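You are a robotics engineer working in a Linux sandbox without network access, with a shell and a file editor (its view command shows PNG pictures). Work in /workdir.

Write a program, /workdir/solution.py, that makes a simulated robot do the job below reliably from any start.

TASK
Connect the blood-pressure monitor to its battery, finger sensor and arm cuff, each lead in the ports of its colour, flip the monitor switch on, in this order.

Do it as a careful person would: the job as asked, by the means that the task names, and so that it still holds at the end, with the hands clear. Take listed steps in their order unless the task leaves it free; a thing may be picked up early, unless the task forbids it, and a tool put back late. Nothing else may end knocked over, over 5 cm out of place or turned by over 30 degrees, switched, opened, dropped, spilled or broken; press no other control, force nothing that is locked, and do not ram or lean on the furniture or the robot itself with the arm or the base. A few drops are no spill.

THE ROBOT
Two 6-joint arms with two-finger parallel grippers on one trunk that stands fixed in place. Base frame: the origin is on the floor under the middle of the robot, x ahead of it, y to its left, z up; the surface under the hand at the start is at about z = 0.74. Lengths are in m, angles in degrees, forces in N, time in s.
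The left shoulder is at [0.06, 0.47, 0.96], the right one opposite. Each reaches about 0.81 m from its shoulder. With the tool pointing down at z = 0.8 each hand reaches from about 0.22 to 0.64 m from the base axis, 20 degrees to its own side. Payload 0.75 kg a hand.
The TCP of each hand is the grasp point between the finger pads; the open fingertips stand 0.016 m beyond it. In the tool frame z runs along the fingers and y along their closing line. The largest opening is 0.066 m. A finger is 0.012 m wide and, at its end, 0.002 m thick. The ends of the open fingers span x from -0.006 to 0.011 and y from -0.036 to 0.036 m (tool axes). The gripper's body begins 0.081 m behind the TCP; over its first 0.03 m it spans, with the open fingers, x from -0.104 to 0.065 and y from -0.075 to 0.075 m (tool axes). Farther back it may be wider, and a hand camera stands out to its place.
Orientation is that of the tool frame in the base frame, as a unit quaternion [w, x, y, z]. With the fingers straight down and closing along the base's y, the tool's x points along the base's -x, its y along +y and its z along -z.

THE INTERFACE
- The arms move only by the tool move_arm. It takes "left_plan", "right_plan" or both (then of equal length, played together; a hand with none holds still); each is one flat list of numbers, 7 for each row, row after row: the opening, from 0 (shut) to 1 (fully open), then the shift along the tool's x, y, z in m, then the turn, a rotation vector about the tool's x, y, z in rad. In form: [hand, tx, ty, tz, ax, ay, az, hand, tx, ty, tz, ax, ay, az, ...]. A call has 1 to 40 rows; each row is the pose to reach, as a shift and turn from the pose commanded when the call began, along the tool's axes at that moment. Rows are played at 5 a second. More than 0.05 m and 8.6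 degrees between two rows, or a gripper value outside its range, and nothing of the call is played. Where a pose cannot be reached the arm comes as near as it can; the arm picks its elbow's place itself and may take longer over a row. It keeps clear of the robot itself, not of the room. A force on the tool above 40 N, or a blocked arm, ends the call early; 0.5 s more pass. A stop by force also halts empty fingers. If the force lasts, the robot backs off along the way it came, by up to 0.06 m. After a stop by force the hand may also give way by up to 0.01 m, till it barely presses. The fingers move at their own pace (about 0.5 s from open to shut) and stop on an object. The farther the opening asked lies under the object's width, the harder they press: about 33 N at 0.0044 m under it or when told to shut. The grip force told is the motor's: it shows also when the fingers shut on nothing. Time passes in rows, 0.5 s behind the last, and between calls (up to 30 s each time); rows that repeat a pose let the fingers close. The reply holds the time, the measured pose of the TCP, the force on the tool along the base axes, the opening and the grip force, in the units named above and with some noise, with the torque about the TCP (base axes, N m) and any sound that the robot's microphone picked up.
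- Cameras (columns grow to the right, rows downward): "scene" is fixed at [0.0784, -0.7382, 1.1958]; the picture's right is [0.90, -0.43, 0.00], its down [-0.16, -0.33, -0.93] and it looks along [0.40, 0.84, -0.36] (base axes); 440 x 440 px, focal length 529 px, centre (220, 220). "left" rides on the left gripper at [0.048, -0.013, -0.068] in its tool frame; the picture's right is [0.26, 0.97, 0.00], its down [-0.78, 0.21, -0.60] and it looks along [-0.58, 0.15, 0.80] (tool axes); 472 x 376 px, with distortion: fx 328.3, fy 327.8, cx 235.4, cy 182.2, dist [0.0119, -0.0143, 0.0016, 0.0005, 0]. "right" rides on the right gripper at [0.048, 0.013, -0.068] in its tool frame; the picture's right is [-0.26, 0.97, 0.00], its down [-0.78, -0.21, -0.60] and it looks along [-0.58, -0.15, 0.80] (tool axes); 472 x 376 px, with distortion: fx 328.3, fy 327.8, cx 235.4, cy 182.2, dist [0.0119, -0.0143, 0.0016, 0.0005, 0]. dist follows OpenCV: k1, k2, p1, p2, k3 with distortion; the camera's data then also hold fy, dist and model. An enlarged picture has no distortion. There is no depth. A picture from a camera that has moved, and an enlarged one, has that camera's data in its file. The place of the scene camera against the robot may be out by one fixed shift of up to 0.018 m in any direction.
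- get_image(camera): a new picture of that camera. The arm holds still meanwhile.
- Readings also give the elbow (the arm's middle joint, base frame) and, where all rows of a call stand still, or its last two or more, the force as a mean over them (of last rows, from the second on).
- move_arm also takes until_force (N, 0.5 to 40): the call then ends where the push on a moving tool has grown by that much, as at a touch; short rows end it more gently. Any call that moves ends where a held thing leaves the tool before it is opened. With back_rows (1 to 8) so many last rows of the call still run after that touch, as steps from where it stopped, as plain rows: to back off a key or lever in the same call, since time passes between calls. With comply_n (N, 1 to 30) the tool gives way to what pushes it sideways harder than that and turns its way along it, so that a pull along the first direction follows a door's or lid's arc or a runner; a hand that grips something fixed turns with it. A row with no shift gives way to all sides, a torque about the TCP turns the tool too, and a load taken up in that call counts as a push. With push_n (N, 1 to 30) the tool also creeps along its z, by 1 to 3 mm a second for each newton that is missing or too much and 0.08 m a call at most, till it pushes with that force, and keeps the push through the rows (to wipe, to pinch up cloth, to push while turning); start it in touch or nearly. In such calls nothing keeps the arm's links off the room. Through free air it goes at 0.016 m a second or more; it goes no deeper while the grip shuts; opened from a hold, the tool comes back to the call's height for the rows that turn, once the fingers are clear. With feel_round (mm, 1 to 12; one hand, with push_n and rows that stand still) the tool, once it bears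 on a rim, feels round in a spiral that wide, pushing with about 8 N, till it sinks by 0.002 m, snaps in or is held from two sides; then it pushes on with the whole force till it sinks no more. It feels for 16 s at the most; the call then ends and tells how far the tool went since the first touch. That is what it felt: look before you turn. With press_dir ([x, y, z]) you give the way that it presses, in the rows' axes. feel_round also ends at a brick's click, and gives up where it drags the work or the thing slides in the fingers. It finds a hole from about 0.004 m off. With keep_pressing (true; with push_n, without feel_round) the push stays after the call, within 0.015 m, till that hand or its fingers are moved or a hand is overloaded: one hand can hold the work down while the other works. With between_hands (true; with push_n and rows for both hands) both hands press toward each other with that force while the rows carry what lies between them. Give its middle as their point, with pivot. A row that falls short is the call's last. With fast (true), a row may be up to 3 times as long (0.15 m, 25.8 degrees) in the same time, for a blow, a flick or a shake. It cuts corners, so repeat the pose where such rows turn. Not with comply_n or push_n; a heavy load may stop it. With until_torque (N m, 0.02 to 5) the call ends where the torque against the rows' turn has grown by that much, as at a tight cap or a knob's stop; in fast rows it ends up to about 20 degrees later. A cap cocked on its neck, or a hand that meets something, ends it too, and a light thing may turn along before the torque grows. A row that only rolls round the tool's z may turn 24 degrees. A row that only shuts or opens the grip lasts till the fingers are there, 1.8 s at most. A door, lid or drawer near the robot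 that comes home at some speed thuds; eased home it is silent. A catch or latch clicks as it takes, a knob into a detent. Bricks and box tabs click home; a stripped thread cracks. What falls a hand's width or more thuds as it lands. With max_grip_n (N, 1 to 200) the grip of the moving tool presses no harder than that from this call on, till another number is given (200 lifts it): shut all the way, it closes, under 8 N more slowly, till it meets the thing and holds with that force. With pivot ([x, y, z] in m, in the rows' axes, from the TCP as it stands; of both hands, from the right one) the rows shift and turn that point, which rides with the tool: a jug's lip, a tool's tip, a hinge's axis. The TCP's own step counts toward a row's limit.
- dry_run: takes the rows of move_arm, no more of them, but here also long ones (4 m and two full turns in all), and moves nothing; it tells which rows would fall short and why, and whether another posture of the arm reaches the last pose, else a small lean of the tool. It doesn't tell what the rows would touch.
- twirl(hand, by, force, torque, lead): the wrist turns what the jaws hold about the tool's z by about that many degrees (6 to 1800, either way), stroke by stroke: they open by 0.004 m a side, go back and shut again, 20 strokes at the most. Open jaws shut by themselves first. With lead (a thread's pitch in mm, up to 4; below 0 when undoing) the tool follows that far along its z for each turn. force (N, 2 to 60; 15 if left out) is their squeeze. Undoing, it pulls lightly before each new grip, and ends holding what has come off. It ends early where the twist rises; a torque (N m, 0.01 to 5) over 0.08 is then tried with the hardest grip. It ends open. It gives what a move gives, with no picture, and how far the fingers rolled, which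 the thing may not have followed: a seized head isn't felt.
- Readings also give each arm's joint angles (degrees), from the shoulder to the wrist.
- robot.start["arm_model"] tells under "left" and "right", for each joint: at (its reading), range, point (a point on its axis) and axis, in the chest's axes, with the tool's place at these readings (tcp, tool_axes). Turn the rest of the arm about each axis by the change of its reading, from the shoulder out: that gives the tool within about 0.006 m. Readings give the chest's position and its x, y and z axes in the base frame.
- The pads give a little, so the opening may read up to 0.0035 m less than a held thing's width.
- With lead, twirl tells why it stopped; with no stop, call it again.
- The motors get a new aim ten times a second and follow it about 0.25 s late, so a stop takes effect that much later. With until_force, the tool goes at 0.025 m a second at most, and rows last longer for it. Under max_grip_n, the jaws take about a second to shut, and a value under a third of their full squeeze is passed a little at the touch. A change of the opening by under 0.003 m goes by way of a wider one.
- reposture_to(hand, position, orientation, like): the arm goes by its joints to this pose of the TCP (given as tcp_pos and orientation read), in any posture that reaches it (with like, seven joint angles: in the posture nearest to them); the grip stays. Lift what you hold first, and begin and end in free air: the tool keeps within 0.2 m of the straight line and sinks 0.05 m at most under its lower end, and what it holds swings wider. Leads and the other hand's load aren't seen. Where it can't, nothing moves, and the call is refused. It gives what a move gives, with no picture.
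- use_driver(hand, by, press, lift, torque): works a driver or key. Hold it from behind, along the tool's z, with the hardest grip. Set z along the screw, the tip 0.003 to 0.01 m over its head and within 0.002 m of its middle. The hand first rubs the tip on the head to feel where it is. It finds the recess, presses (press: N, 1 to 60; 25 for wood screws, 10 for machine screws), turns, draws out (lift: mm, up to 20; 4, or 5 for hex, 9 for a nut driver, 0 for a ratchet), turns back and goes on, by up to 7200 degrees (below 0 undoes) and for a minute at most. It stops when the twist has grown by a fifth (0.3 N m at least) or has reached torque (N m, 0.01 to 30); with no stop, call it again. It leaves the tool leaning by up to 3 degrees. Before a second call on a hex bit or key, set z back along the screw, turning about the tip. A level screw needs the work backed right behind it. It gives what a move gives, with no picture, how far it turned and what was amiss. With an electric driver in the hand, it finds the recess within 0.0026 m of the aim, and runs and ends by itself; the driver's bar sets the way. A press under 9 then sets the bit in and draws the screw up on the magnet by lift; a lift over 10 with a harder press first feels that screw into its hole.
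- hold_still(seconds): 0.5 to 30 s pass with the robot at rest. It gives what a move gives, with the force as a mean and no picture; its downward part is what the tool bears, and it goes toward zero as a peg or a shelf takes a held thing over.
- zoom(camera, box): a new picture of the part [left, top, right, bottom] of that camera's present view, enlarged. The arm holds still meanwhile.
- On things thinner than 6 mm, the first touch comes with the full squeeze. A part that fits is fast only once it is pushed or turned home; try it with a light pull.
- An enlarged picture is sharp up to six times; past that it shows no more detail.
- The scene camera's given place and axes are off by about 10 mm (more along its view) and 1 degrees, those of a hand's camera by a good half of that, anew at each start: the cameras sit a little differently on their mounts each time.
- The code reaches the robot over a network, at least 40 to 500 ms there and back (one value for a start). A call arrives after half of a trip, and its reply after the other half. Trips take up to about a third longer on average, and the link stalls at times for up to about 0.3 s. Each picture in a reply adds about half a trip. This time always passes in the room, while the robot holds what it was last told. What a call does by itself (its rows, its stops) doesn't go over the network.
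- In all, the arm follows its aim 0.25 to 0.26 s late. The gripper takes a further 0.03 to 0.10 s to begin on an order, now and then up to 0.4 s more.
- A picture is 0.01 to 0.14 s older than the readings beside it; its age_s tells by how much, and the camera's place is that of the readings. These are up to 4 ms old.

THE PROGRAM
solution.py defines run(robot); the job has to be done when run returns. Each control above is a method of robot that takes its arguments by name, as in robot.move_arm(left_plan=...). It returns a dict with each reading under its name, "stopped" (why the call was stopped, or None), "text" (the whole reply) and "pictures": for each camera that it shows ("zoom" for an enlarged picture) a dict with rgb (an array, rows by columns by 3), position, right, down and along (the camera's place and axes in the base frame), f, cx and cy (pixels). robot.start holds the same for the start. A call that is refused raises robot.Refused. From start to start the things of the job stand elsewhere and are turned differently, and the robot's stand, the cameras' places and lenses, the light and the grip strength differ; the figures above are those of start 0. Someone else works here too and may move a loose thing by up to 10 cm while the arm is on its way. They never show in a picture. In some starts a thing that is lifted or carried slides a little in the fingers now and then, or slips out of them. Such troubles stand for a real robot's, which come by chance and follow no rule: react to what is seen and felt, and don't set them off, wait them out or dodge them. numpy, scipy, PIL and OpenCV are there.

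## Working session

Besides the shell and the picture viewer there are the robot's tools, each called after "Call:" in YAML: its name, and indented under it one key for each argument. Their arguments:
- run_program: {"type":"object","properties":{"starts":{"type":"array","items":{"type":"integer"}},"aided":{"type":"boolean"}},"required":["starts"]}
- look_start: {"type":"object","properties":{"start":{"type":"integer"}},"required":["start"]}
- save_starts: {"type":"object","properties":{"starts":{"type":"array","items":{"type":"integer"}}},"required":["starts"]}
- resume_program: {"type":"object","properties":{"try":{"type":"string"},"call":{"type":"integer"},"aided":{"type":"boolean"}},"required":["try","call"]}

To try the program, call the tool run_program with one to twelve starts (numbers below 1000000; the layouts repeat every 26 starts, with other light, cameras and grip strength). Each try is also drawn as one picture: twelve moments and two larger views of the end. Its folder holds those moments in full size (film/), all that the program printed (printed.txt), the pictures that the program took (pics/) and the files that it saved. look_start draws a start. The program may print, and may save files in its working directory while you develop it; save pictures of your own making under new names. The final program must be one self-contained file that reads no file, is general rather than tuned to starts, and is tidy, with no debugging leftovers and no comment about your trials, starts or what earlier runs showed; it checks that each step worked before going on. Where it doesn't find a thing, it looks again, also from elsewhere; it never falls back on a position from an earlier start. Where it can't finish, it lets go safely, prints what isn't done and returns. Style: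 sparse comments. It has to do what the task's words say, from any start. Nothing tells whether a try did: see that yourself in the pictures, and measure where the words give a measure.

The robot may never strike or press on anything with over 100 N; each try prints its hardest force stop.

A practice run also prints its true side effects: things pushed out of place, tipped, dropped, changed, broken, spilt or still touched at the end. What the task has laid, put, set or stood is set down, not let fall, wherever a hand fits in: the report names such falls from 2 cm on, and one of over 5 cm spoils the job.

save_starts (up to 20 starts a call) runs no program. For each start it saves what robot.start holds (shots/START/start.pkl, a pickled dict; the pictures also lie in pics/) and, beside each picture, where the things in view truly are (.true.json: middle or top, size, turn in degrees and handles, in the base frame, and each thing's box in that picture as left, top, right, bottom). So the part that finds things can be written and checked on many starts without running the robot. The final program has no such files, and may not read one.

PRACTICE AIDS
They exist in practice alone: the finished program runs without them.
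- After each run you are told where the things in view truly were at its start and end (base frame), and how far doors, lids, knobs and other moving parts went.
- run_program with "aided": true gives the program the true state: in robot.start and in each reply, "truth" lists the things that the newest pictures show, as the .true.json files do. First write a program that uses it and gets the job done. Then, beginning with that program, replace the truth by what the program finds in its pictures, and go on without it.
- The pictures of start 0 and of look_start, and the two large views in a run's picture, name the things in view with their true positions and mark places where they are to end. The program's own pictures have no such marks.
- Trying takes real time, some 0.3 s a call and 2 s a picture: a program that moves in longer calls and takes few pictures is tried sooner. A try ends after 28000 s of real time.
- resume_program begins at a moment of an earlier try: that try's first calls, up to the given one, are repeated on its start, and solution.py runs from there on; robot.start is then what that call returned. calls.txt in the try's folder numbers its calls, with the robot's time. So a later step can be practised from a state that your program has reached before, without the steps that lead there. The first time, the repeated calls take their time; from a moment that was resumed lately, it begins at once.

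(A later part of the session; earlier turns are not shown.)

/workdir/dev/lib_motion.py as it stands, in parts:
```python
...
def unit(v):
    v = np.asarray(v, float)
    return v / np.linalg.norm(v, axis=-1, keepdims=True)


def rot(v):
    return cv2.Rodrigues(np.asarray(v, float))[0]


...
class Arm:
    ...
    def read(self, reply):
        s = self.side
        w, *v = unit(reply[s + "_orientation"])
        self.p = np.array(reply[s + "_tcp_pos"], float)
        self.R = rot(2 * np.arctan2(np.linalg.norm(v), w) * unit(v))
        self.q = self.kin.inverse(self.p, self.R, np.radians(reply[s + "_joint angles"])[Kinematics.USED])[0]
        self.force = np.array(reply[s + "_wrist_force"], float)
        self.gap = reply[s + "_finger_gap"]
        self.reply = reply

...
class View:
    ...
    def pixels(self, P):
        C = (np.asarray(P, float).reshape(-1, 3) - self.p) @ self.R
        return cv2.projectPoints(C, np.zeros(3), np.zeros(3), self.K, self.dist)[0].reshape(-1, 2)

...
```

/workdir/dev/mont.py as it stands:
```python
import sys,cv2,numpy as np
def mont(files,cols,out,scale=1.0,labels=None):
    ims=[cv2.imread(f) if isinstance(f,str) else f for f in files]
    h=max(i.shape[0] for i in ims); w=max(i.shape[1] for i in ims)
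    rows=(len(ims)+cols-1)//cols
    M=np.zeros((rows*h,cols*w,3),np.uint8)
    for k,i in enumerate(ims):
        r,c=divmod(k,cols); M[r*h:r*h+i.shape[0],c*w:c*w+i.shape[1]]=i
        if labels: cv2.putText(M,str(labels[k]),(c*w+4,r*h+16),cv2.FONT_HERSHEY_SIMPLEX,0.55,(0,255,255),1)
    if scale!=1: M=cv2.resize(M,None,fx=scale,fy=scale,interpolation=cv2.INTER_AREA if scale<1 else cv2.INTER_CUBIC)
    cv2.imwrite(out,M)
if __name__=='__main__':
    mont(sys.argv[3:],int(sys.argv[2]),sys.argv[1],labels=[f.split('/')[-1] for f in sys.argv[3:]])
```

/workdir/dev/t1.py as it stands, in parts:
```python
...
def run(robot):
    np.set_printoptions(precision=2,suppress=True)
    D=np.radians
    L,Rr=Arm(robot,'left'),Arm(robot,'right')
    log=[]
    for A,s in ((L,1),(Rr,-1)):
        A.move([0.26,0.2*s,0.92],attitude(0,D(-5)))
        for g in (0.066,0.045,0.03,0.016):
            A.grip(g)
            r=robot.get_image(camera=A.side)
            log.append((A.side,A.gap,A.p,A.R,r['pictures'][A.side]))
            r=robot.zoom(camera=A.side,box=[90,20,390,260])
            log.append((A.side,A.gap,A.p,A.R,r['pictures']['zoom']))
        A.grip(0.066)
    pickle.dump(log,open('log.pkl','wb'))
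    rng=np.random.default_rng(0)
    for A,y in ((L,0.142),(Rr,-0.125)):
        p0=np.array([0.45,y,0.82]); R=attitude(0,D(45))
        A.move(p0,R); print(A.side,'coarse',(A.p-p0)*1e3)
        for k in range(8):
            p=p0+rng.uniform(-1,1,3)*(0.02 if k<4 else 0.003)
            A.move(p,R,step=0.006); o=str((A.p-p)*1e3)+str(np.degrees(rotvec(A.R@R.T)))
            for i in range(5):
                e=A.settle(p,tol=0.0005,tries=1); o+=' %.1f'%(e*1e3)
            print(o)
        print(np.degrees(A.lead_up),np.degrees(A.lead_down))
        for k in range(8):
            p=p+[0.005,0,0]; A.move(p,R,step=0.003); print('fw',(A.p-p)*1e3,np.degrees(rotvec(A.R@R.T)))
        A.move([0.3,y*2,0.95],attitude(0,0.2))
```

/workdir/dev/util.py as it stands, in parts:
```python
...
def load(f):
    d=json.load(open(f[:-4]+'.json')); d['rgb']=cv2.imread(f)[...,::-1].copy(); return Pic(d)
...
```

Call:
run_program:
  starts: [8,1]
  aided: true

```text
start 8: the program ran to its end; ended at 143 s after 137 calls; force stops 0; side effects: none; picture: runs/006_start8/film.png
truly, at the start (base frame, m): orange lead middle [0.28, -0.005, 0.744]; orange plug middle [0.391, 0.085, 0.747], turned -61.0 degrees; orange plug middle [0.419, 0.032, 0.747], turned -66.0 degrees; black lead middle [0.312, 0.238, 0.743]; black plug middle [0.439, 0.277, 0.747], turned -86.0 degrees; black plug middle [0.443, 0.217, 0.747], turned -86.0 degrees; blue lead middle [0.314, -0.135, 0.743]; blue plug middle [0.448, -0.138, 0.746], turned -104.0 degrees; blue plug middle [0.434, -0.196, 0.746], turned -104.0 degrees; monitor switch middle [0.57, -0.014, 0.915], turned to -10.0 degrees (shut -10.0, open 10.0); arm cuff middle [0.575, -0.278, 0.854], turned -85.0 degrees; blood-pressure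 monitor middle [0.6, 0.07, 0.843], turned -90.0 degrees; finger sensor middle [0.6, -0.125, 0.798], turned -90.0 degrees
truly, at the end (base frame, m): orange lead middle [0.28, -0.005, 0.744]; orange plug middle [0.391, 0.085, 0.747], turned -61.0 degrees; orange plug middle [0.419, 0.032, 0.747], turned -66.0 degrees; black lead middle [0.312, 0.238, 0.743]; black plug middle [0.439, 0.277, 0.747], turned -86.0 degrees; black plug middle [0.443, 0.217, 0.747], turned -86.0 degrees; blue lead middle [0.314, -0.135, 0.743]; blue plug middle [0.448, -0.138, 0.746], turned -104.0 degrees; blue plug middle [0.434, -0.196, 0.746], turned -104.0 degrees; monitor switch middle [0.57, -0.014, 0.915], turned to -10.0 degrees (shut -10.0, open 10.0); float dome middle [0.425, 0.46, 0.757], turned 90.0 degrees; arm cuff middle [0.575, -0.278, 0.854], turned -85.0 degrees; control knob middle [0.335, 0.515, 0.749], turned 90.0 degrees; battery pack middle [0.584, 0.294, 0.808], turned -75.0 degrees; water float middle [0.425, 0.53, 0.752], turned -90.0 degrees; finger sensor middle [0.6, -0.125, 0.798], turned -90.0 degrees
truly, parts that move: monitor switch turns from -10 (shut) to 10 (open) degrees: -10 at the start, -10 to -10 on the way, -10 at the end
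left coarse [ 1.3  0.1 -3.2]
[-0.58  0.51 -1.94][0.12 0.08 0.3 ] 2.1 3.1 2.0 2.0 1.2
[-1.06 -1.83  1.89][-0.47 -0.03 -0.07] 2.0 2.0 0.9 0.5 0.5
[ 1.33 -0.18 -3.74][-0.09  0.44  0.21] 2.4 1.7 1.0 1.8 2.3
[ 0.1  -1.53 -0.11][-0.26 -0.03  0.02] 1.2 1.0 0.6 0.5 0.5
[-0.54 -0.5  -0.48][-0.04  0.23  0.11] 2.2 0.9 1.6 0.7 0.7
[ 1.75 -0.28  1.95][ 0.   -0.39  0.  ] 3.0 0.9 1.2 1.6 0.6
[-0.1   1.56  1.83][ 0.04  0.08 -0.11] 1.5 1.1 1.1 0.7 1.3
[ 0.25 -1.02  0.12][-0.49  0.33  0.29] 2.2 1.9 1.3 1.0 1.3
[ 0.3   0.61  0.84 -0.6   0.39  0.73] [ 0.05 -1.78 -0.23 -0.63 -0.08 -0.36]
fw [-0.25 -1.02 -0.98] [-0.15 -0.03  0.06]
fw [ 0.15 -0.62  0.72] [ 0.52 -0.18 -0.65]
fw [-1.15 -0.22  0.02] [ 0.19 -0.03 -0.17]
fw [ 0.65 -1.22  0.02] [ 0.04 -0.13 -0.11]
fw [-1.05  0.98 -0.28] [ 0.   -0.03  0.  ]
fw [-0.45 -0.02 -0.48] [ 0.15 -0.03 -0.06]
fw [ 1.25 -0.12  0.62] [ 0.15 -0.03 -0.06]
fw [-1.05 -0.12  0.02] [-0.47  0.18 -0.07]
right coarse [ 3.7 -0.8 -2.5]
[-0.42 -3.15 -5.69][-0.42  0.59 -0.18] 1.4 1.6 0.7 2.5 2.0
[-1.53 -2.92 -5.42][-0.59  0.59 -0.37] 3.1 2.3 1.9 2.2 0.6
[-1.04  0.44 -1.8 ][-0.28  0.48  0.38] 1.3 1.8 0.2 0.2 0.2
[-1.06 -2.51  0.69][-0.45 -0.18  0.19] 1.0 0.7 3.1 3.0 2.3
[ 1.38 -0.74  0.4 ][ 0.03 -0.28 -0.36] 0.8 1.0 0.6 0.8 1.9
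[ 0.75  1.27 -1.03][-0.86 -0.43  0.88] 0.8 0.6 1.5 1.5 1.0
[-0.67 -0.33  0.45][-0.3  -0.03  0.12] 0.8 0.6 0.7 0.6 1.1
[ 0.56  0.44 -0.14][ 0.76  0.18 -0.93] 1.1 0.2 0.2 0.2 0.2
[0.08 0.66 0.66 0.44 0.13 0.74] [ 0.02 -1.67 -0.12 -0.7  -0.43 -0.14]
fw [-1.34  1.54 -1.24] [-0.18 -0.18  0.42]
fw [-1.44 -0.46 -1.04] [0.11 0.23 0.04]
fw [0.76 0.74 0.56] [ 0.07  0.23 -0.47]
fw [0.26 0.44 0.96] [ 0.11 -0.13  0.04]
fw [-0.34 -1.66 -0.64] [-0.11 -0.03 -0.04]
fw [ 0.16 -0.86 -0.34] [ 0.04 -0.03 -0.11]
fw [ 0.96 -0.46 -0.54] [-0.11 -0.03 -0.04]
fw [ 0.76 -0.36 -0.24] [ 0.   -0.03  0.  ]

start 1: the program ran to its end; ended at 115 s after 119 calls; force stops 0; side effects: none; picture: runs/006_start1/film.png
truly, at the start (base frame, m): orange lead middle [0.331, -0.112, 0.743]; orange plug middle [0.425, -0.005, 0.747], turned -53.0 degrees; orange plug middle [0.461, -0.053, 0.747], turned -53.0 degrees; black lead middle [0.333, 0.148, 0.743]; black plug middle [0.42, 0.248, 0.747], turned -54.0 degrees; black plug middle [0.455, 0.199, 0.747], turned -54.0 degrees; blue lead middle [0.312, -0.318, 0.743]; blue plug middle [0.411, -0.227, 0.746], turned -61.0 degrees; blue plug middle [0.441, -0.279, 0.746], turned -61.0 degrees; monitor switch middle [0.57, -0.014, 0.915], turned to -10.0 degrees (shut -10.0, open 10.0); blood-pressure monitor middle [0.6, 0.07, 0.843], turned -90.0 degrees; battery pack middle [0.585, 0.264, 0.808], turned -89.0 degrees; finger sensor middle [0.579, -0.116, 0.798], turned -85.0 degrees; arm cuff middle [0.584, -0.283, 0.854], turned -102.0 degrees
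truly, at the end (base frame, m): orange lead middle [0.331, -0.112, 0.743]; orange plug middle [0.425, -0.005, 0.747], turned -53.0 degrees; orange plug middle [0.461, -0.053, 0.747], turned -53.0 degrees; black lead middle [0.333, 0.148, 0.743]; black plug middle [0.42, 0.248, 0.747], turned -54.0 degrees; black plug middle [0.455, 0.199, 0.747], turned -54.0 degrees; blue lead middle [0.312, -0.318, 0.743]; blue plug middle [0.411, -0.227, 0.746], turned -61.0 degrees; blue plug middle [0.441, -0.279, 0.746], turned -61.0 degrees; monitor switch middle [0.57, -0.014, 0.915], turned to -10.0 degrees (shut -10.0, open 10.0); float dome middle [0.425, 0.46, 0.757], turned 90.0 degrees; arm cuff middle [0.584, -0.283, 0.854], turned -102.0 degrees; battery pack middle [0.585, 0.264, 0.808], turned -89.0 degrees; filter cover middle [0.52, 0.48, 0.752], turned 90.0 degrees; finger sensor middle [0.579, -0.116, 0.798], turned -85.0 degrees; air filter middle [0.425, 0.6, 0.75], turned -90.0 degrees
truly, parts that move: monitor switch turns from -10 (shut) to 10 (open) degrees: -10 at the start, -10 to -10 on the way, -10 at the end
left coarse [-0.7  1.9 -0.9]
[-0.08  0.11 -1.74][-0.03  0.23  0.36] 3.5 3.3 0.8 1.9 0.5
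[-0.96  0.47  0.19][0.06 0.44 0.15] 1.1 0.7 1.0 0.9 0.6
[ 0.53 -1.78  0.46][-0.19 -0.03 -0.45] 1.2 0.4 0.4 0.4 0.4
[ 0.5   0.07 -1.31][ 0.02 -0.03  0.26] 0.7 1.3 0.2 0.2 0.2
[-0.14 -0.7  -0.38][0.11 0.08 0.04] 1.0 0.4 0.4 0.4 0.4
[0.25 0.32 0.75][-0.09 -0.18  0.21] 0.9 0.7 1.2 1.0 0.9
[ 1.   -1.44  2.03][-0.15 -0.18  0.06] 1.4 0.9 1.0 0.7 0.6
[ 0.45 -0.82  0.12][-0.3  -0.13  0.12] 1.3 0.5 0.5 0.5 0.5
[ 0.15  0.95  0.42 -0.6   0.11  0.12] [-0.14 -1.36 -0.51 -0.42 -0.27  0.26]
fw [-0.15 -0.92  0.32] [ 0.04 -0.03 -0.11]
fw [-1.05  0.18 -1.08] [-0.04  0.08  0.11]
fw [ 0.55 -0.72 -0.18] [ 0.04 -0.03 -0.11]
fw [-0.15 -0.12 -0.08] [ 0.04 -0.03 -0.11]
fw [ 0.35  0.18 -0.48] [ 0.04 -0.03 -0.11]
fw [-0.45  0.18  0.42] [ 0.   -0.03  0.  ]
fw [-0.15 -0.92 -0.38] [ 0.04 -0.03 -0.11]
fw [ 0.35 -0.12  0.12] [ 0.   -0.03  0.  ]
right coarse [-1.2 -0.1 -4. ]
[-0.72 -2.85 -5.59][-0.65  0.69 -0.52] 0.8 0.9 0.6 0.9 0.6
[-1.63 -1.32 -5.12][-0.53  0.33 -0.22] 2.1 1.4 1.0 0.8 1.5
[-0.74 -0.26 -2.3 ][-0.15  0.23  0.06] 1.5 1.3 1.9 2.9 1.6
[-1.66 -1.81 -3.21][-0.39  0.23  0.34] 0.4 0.4 0.4 0.4 0.4
[-0.02  0.06  1.  ][-0.04 -0.18  0.11] 0.7 0.3 0.3 0.3 0.3
[-0.65  1.27 -0.13][ 0.26 -0.03 -0.02] 1.6 1.6 0.6 0.5 1.5
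[-1.07  0.87  0.05][-0.3  -0.03  0.12] 0.3 0.3 0.3 0.3 0.3
[ 0.16 -0.36 -1.44][-0.3   0.08  0.12] 0.8 0.4 0.4 0.4 0.4
[0.09 0.61 0.61 0.21 0.19 0.46] [-0.19 -1.74 -0.36 -0.56 -0.61 -0.04]
fw [-0.64 -1.06 -1.74] [-0.06  0.33 -0.15]
fw [-0.24  1.54  0.56] [ 0.12 -0.03  0.3 ]
fw [ 0.16  1.44 -0.54] [ 0.26  0.23 -0.02]
fw [ 0.16 -0.36 -0.74] [ 0.04 -0.03 -0.11]
fw [0.06 1.04 0.66] [-0.11 -0.03 -0.04]
fw [-0.34 -0.96  0.66] [ 0.02 -0.03  0.26]
fw [ 0.56 -1.76 -0.24] [-0.17  0.08 -0.19]
fw [-0.54  0.34  0.36] [-0.04  0.08  0.11]
```

```bash
cd /workdir; cat > dev/a4.py <<'E'
import sys,pickle,glob
from lib_motion import *
from mont import mont
np.set_printoptions(precision=2,suppress=True,linewidth=170)
obs=[]
def q2R(q):
    w,*v=unit(q); return rot(2*np.arctan2(np.linalg.norm(v),w)*unit(v))
for s in (8,1):
    for side,gap,p,R,d in pickle.load(open(f'../runs/006_start{s}/log.pkl','rb')):
        obs.append((f'{s}{side}',side,gap,p,R,View(d)))
ims=[]
for o in obs[:8]:
    im=o[5].rgb[...,::-1]; ims.append((255*(im/255.)**0.5).astype(np.uint8)); print(o[2],o[4].T@(o[5].p-o[3])*1e3)
mont(ims,4,'m.png')
E
cd dev; python3 a4.py
```

```text
0.0661 [ 47.64 -12.7  -67.98]
0.0661 [ 47.53 -12.5  -67.89]
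0.045 [ 47.63 -12.23 -68.15]
0.045 [ 47.73 -12.13 -68.04]
0.0301 [ 47.84 -12.41 -68.35]
0.0301 [ 47.83 -12.41 -68.25]
0.0159 [ 47.7  -12.27 -68.37]
0.0159 [ 47.7  -12.27 -68.37]
```

View /workdir/dev/m.png

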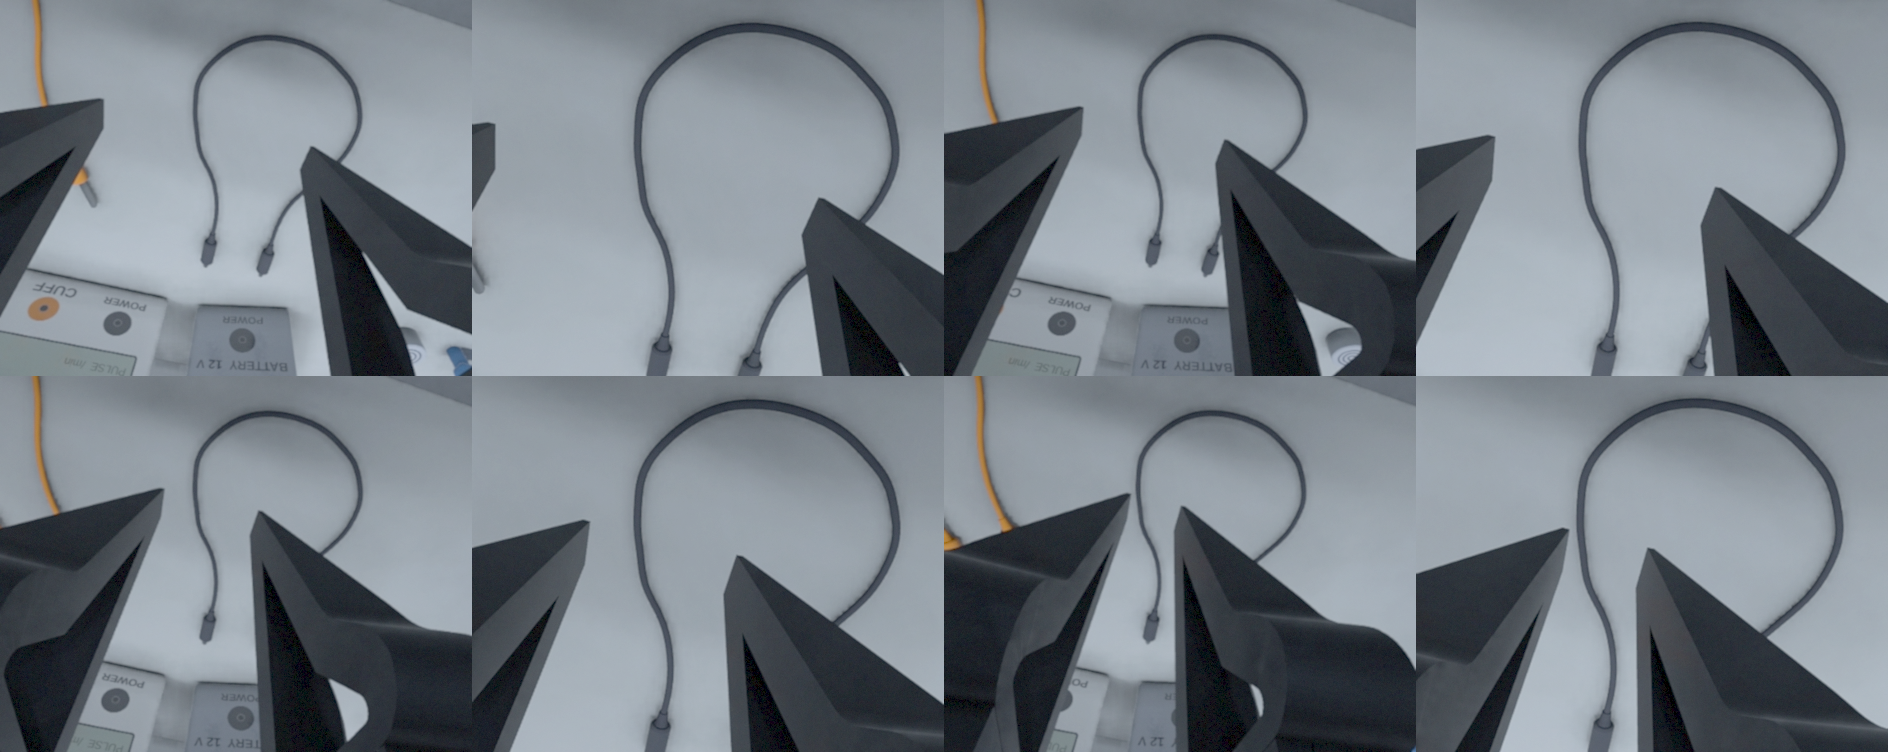

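```bash
cd /workdir; cat > dev/a4.py <<'E'
import sys,pickle,glob
from lib_motion import *
from mont import mont
np.set_printoptions(precision=2,suppress=True,linewidth=170)
def q2R(q):
    w,*v=unit(q); return rot(2*np.arctan2(np.linalg.norm(v),w)*unit(v))
obs=[]
def add(key,gap,p,R,d):
    v=View(d); v.p=R.T@(v.p-p); v.R=R.T@v.R; obs.append((key,gap,v))
for s in (8,1):
    for side,gap,p,R,d in pickle.load(open(f'../runs/006_start{s}/log.pkl','rb')): add(f'{s}{side}',gap,p,R,d)
for s in range(26):
    st=pickle.load(open(f'../shots/{s}/start.pkl','rb'))
    for side in ('left','right'): add(f'{s}{side}',st[side+'_finger_gap'],np.array(st[side+'_tcp_pos']),q2R(st[side+'_orientation']),st['pictures'][side])
print('mount spread',np.std([o[2].p*[1,1,1] for o in obs if 'left' in o[0]],axis=0)*1e3)
# corner points from the dark mask
def corners(v):
    g=cv2.GaussianBlur(v.rgb.astype(np.float32).max(2),(0,0),0.7); bg=np.median(g[:120,150:320])
    m=(g<0.5*bg).astype(np.uint8); m=cv2.morphologyEx(m,cv2.MORPH_OPEN,cv2.getStructuringElement(cv2.MORPH_ELLIPSE,(7,7)))
    return m
def segs(M,gap):
    out=[]
    for s in (-1,1):
        def P(x,y,z): return np.array([x*1e-3,s*(gap/2+y*1e-3),z*1e-3])
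        A,B=P(*M[0:3]),P(*M[3:6]); I=P(M[3]+M[6]*20,M[4]+M[7]*20,M[5]-20); A2=P(M[0]+M[8],M[1]+M[9],M[2]); O=P(M[0]+M[8]+M[10]*15,M[1]+M[9]+M[11]*15,M[2]-15)
        for a,b in ((O,A2),(A,B),(B,I)):
            t=np.linspace(0.12,0.88,10)[:,None]; out.append((a+(b-a)*t,np.tile(unit(b-a),(10,1)),np.full(10,s)))
    return [np.concatenate(x) for x in zip(*out)]
def proj(v,P,T,S,off):
    u=v.pixels(P-off); t=unit(v.pixels(P-off+1e-4*T)-u); return u,np.c_[t[:,1],-t[:,0]]*(-S[:,None])
def samp(g,u): return map_coordinates(g,[u[...,1],u[...,0]],order=1,mode='nearest')
M=np.array([9,0,16,-4,0,16,-0.35,0,0,1.5,0.3,0.4])
G=[np.log(cv2.GaussianBlur(o[2].rgb.astype(np.float32).mean(2),(0,0),1.0)+10) for o in obs]
keys=sorted(set(o[0] for o in obs)); off={}
def coarse(v,g,gap):
    P,T,S=segs(M,gap); best=(-1e9,0); u0,n=proj(v,P,T,S,np.zeros(3))
    r=np.arange(-20,21,1.5)*1e-3; O=np.stack(np.meshgrid(r,r,r),-1).reshape(-1,3)
    C=(P[None]-O[:,None]-v.p)@v.R; u=C[...,:2]/C[...,2:]*v.f+v.K[:2,2]
    sc=np.clip(samp(g,u+4*n)-samp(g,u-4*n),-0.7,0.7).mean(1); return O[sc.argmax()],sc.max()
for (k,gap,v),g in zip(obs,G):
    if k not in off: off[k]=coarse(v,g,gap)[0]
O=np.array([off[k] for k in keys]); W=np.zeros_like(O)
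for it,span in enumerate((14,10,6,4,3,3)):
    E=[]
    for (k,gap,v),g in zip(obs,G):
        i=keys.index(k); P,T,S=segs(M,gap); u,n=proj(v,P@rot(W[i]).T,T,S,O[i]); s=np.arange(-span,span+.1,.25)
        pr=np.exp(samp(g,u[:,None]+n[:,None]*s[None,:,None])); d=gaussian_filter1d(pr,2,axis=1,order=1,mode='nearest'); j=d.argmax(1)
        ok=(u[:,0]>5)&(u[:,0]<466)&(d.max(1)>0.4*np.median(d.max(1)))
        E.append((u+n*s[j][:,None],n,ok))
    def res(x):
        m=x[:12]; o=x[12:12+O.size].reshape(-1,3)*1e-3; w=x[12+O.size:].reshape(-1,3)*1e-2; r=[]
        for (k,gap,v),(e,n,ok) in zip(obs,E):
            i=keys.index(k); P=segs(m,gap)[0]; r.append(((v.pixels(P@rot(w[i]).T-o[i])-e)*n).sum(1)*ok/0.4)
        return np.r_[np.concatenate(r),o.ravel()/0.007,w.ravel()/0.01,(m-[9,0,16,-4,0,16,-0.35,0,0,1.5,0.3,0.4])/5]
    from scipy.sparse import lil_matrix
    N=12+2*O.size; Sp=lil_matrix((60*len(obs)+2*O.size+12,N))
    Sp[:60*len(obs),:12]=1
    for a,(k,_,_) in enumerate(obs):
        i=keys.index(k); Sp[60*a:60*a+60,12+3*i:15+3*i]=1; Sp[60*a:60*a+60,12+O.size+3*i:15+O.size+3*i]=1
    for a in range(2*O.size): Sp[60*len(obs)+a,12+a]=1
    for a in range(12): Sp[60*len(obs)+2*O.size+a,a]=1
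    r=least_squares(res,np.r_[M,O.ravel()*1e3,W.ravel()*1e2],jac_sparsity=Sp,loss='soft_l1',max_nfev=12,x_scale='jac')
    M=r.x[:12]; O=r.x[12:12+O.size].reshape(-1,3)*1e-3; W=r.x[12+O.size:].reshape(-1,3)*1e-2
    print(M,np.median(abs(r.fun[:60*len(obs)]))*0.4,O.mean(0)*1e3,O.std(0)*1e3,np.degrees(W.std(0)),flush=True)
ims=[]
for a in (0,5,7,16,23,32,40,55,70):
    k,gap,v=obs[a]; i=keys.index(k); im=(255*(v.rgb[...,::-1]/255.)**0.5).astype(np.uint8).copy()
    for u in v.pixels(segs(M,gap)[0]@rot(W[i]).T-O[i]): cv2.circle(im,tuple(np.round(u).astype(int)),1,(0,0,255),-1)
    ims.append(im[40:300]); print(k,O[i]*1e3)
mont(ims,3,'m.png')
E
cd dev; time python3 a4.py
```

```text
mount spread [0.5  0.25 0.54]
[ 8.89 -0.52 16.75 -1.48  0.27 17.13 -0.33  0.09 -0.11  2.08  0.24  0.37] 0.33819420317436616 [0.24 0.33 2.59] [4.95 4.02 6.39] [0.52 0.73 0.5 ]
[ 8.88 -0.43 16.78 -1.59  0.09 17.7  -0.33  0.08 -0.12  2.13  0.24  0.37] 0.28521433405774044 [0.28 0.34 2.15] [4.95 4.01 6.28] [0.6  0.69 0.43]
[ 8.84 -0.11 17.04 -1.31 -0.05 17.31 -0.33  0.09 -0.17  1.92  0.22  0.4 ] 0.15413637973130834 [0.29 0.35 1.83] [4.98 3.96 6.31] [0.41 0.35 0.38]
[ 8.5   0.03 15.43 -1.13 -0.13 15.14 -0.36  0.1   0.12  1.68  0.21  0.43] 0.1312269835086711 [ 0.27  0.34 -0.17] [5.05 3.94 6.49] [0.66 0.33 0.42]
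[ 8.39  0.02 15.41 -1.14 -0.12 15.16 -0.36  0.1   0.22  1.72  0.21  0.43] 0.05183868227257957 [ 0.28  0.34 -0.19] [5.07 3.93 6.51] [0.72 0.34 0.44]
[ 7.51  0.   15.36 -0.96 -0.12 15.13 -0.36  0.1   1.27  1.75  0.21  0.43] 0.041146747807908314 [ 0.45  0.34 -0.21] [5.07 3.92 6.51] [0.78 0.41 0.46]
8left [  8.32   7.2  -10.54]
8left [  8.32   7.2  -10.54]
8left [  8.32   7.2  -10.54]
1left [-4.28 -0.21 -1.55]
1left [-4.28 -0.21 -1.55]
0left [-0.78  1.49 -3.91]
4left [-1.14 -0.6  -5.83]
11right [ 5.09  4.   -5.31]
19left [-5.5  -3.61  7.1 ]
real	0m18.242s
user	0m17.895s
sys	0m0.532s
```

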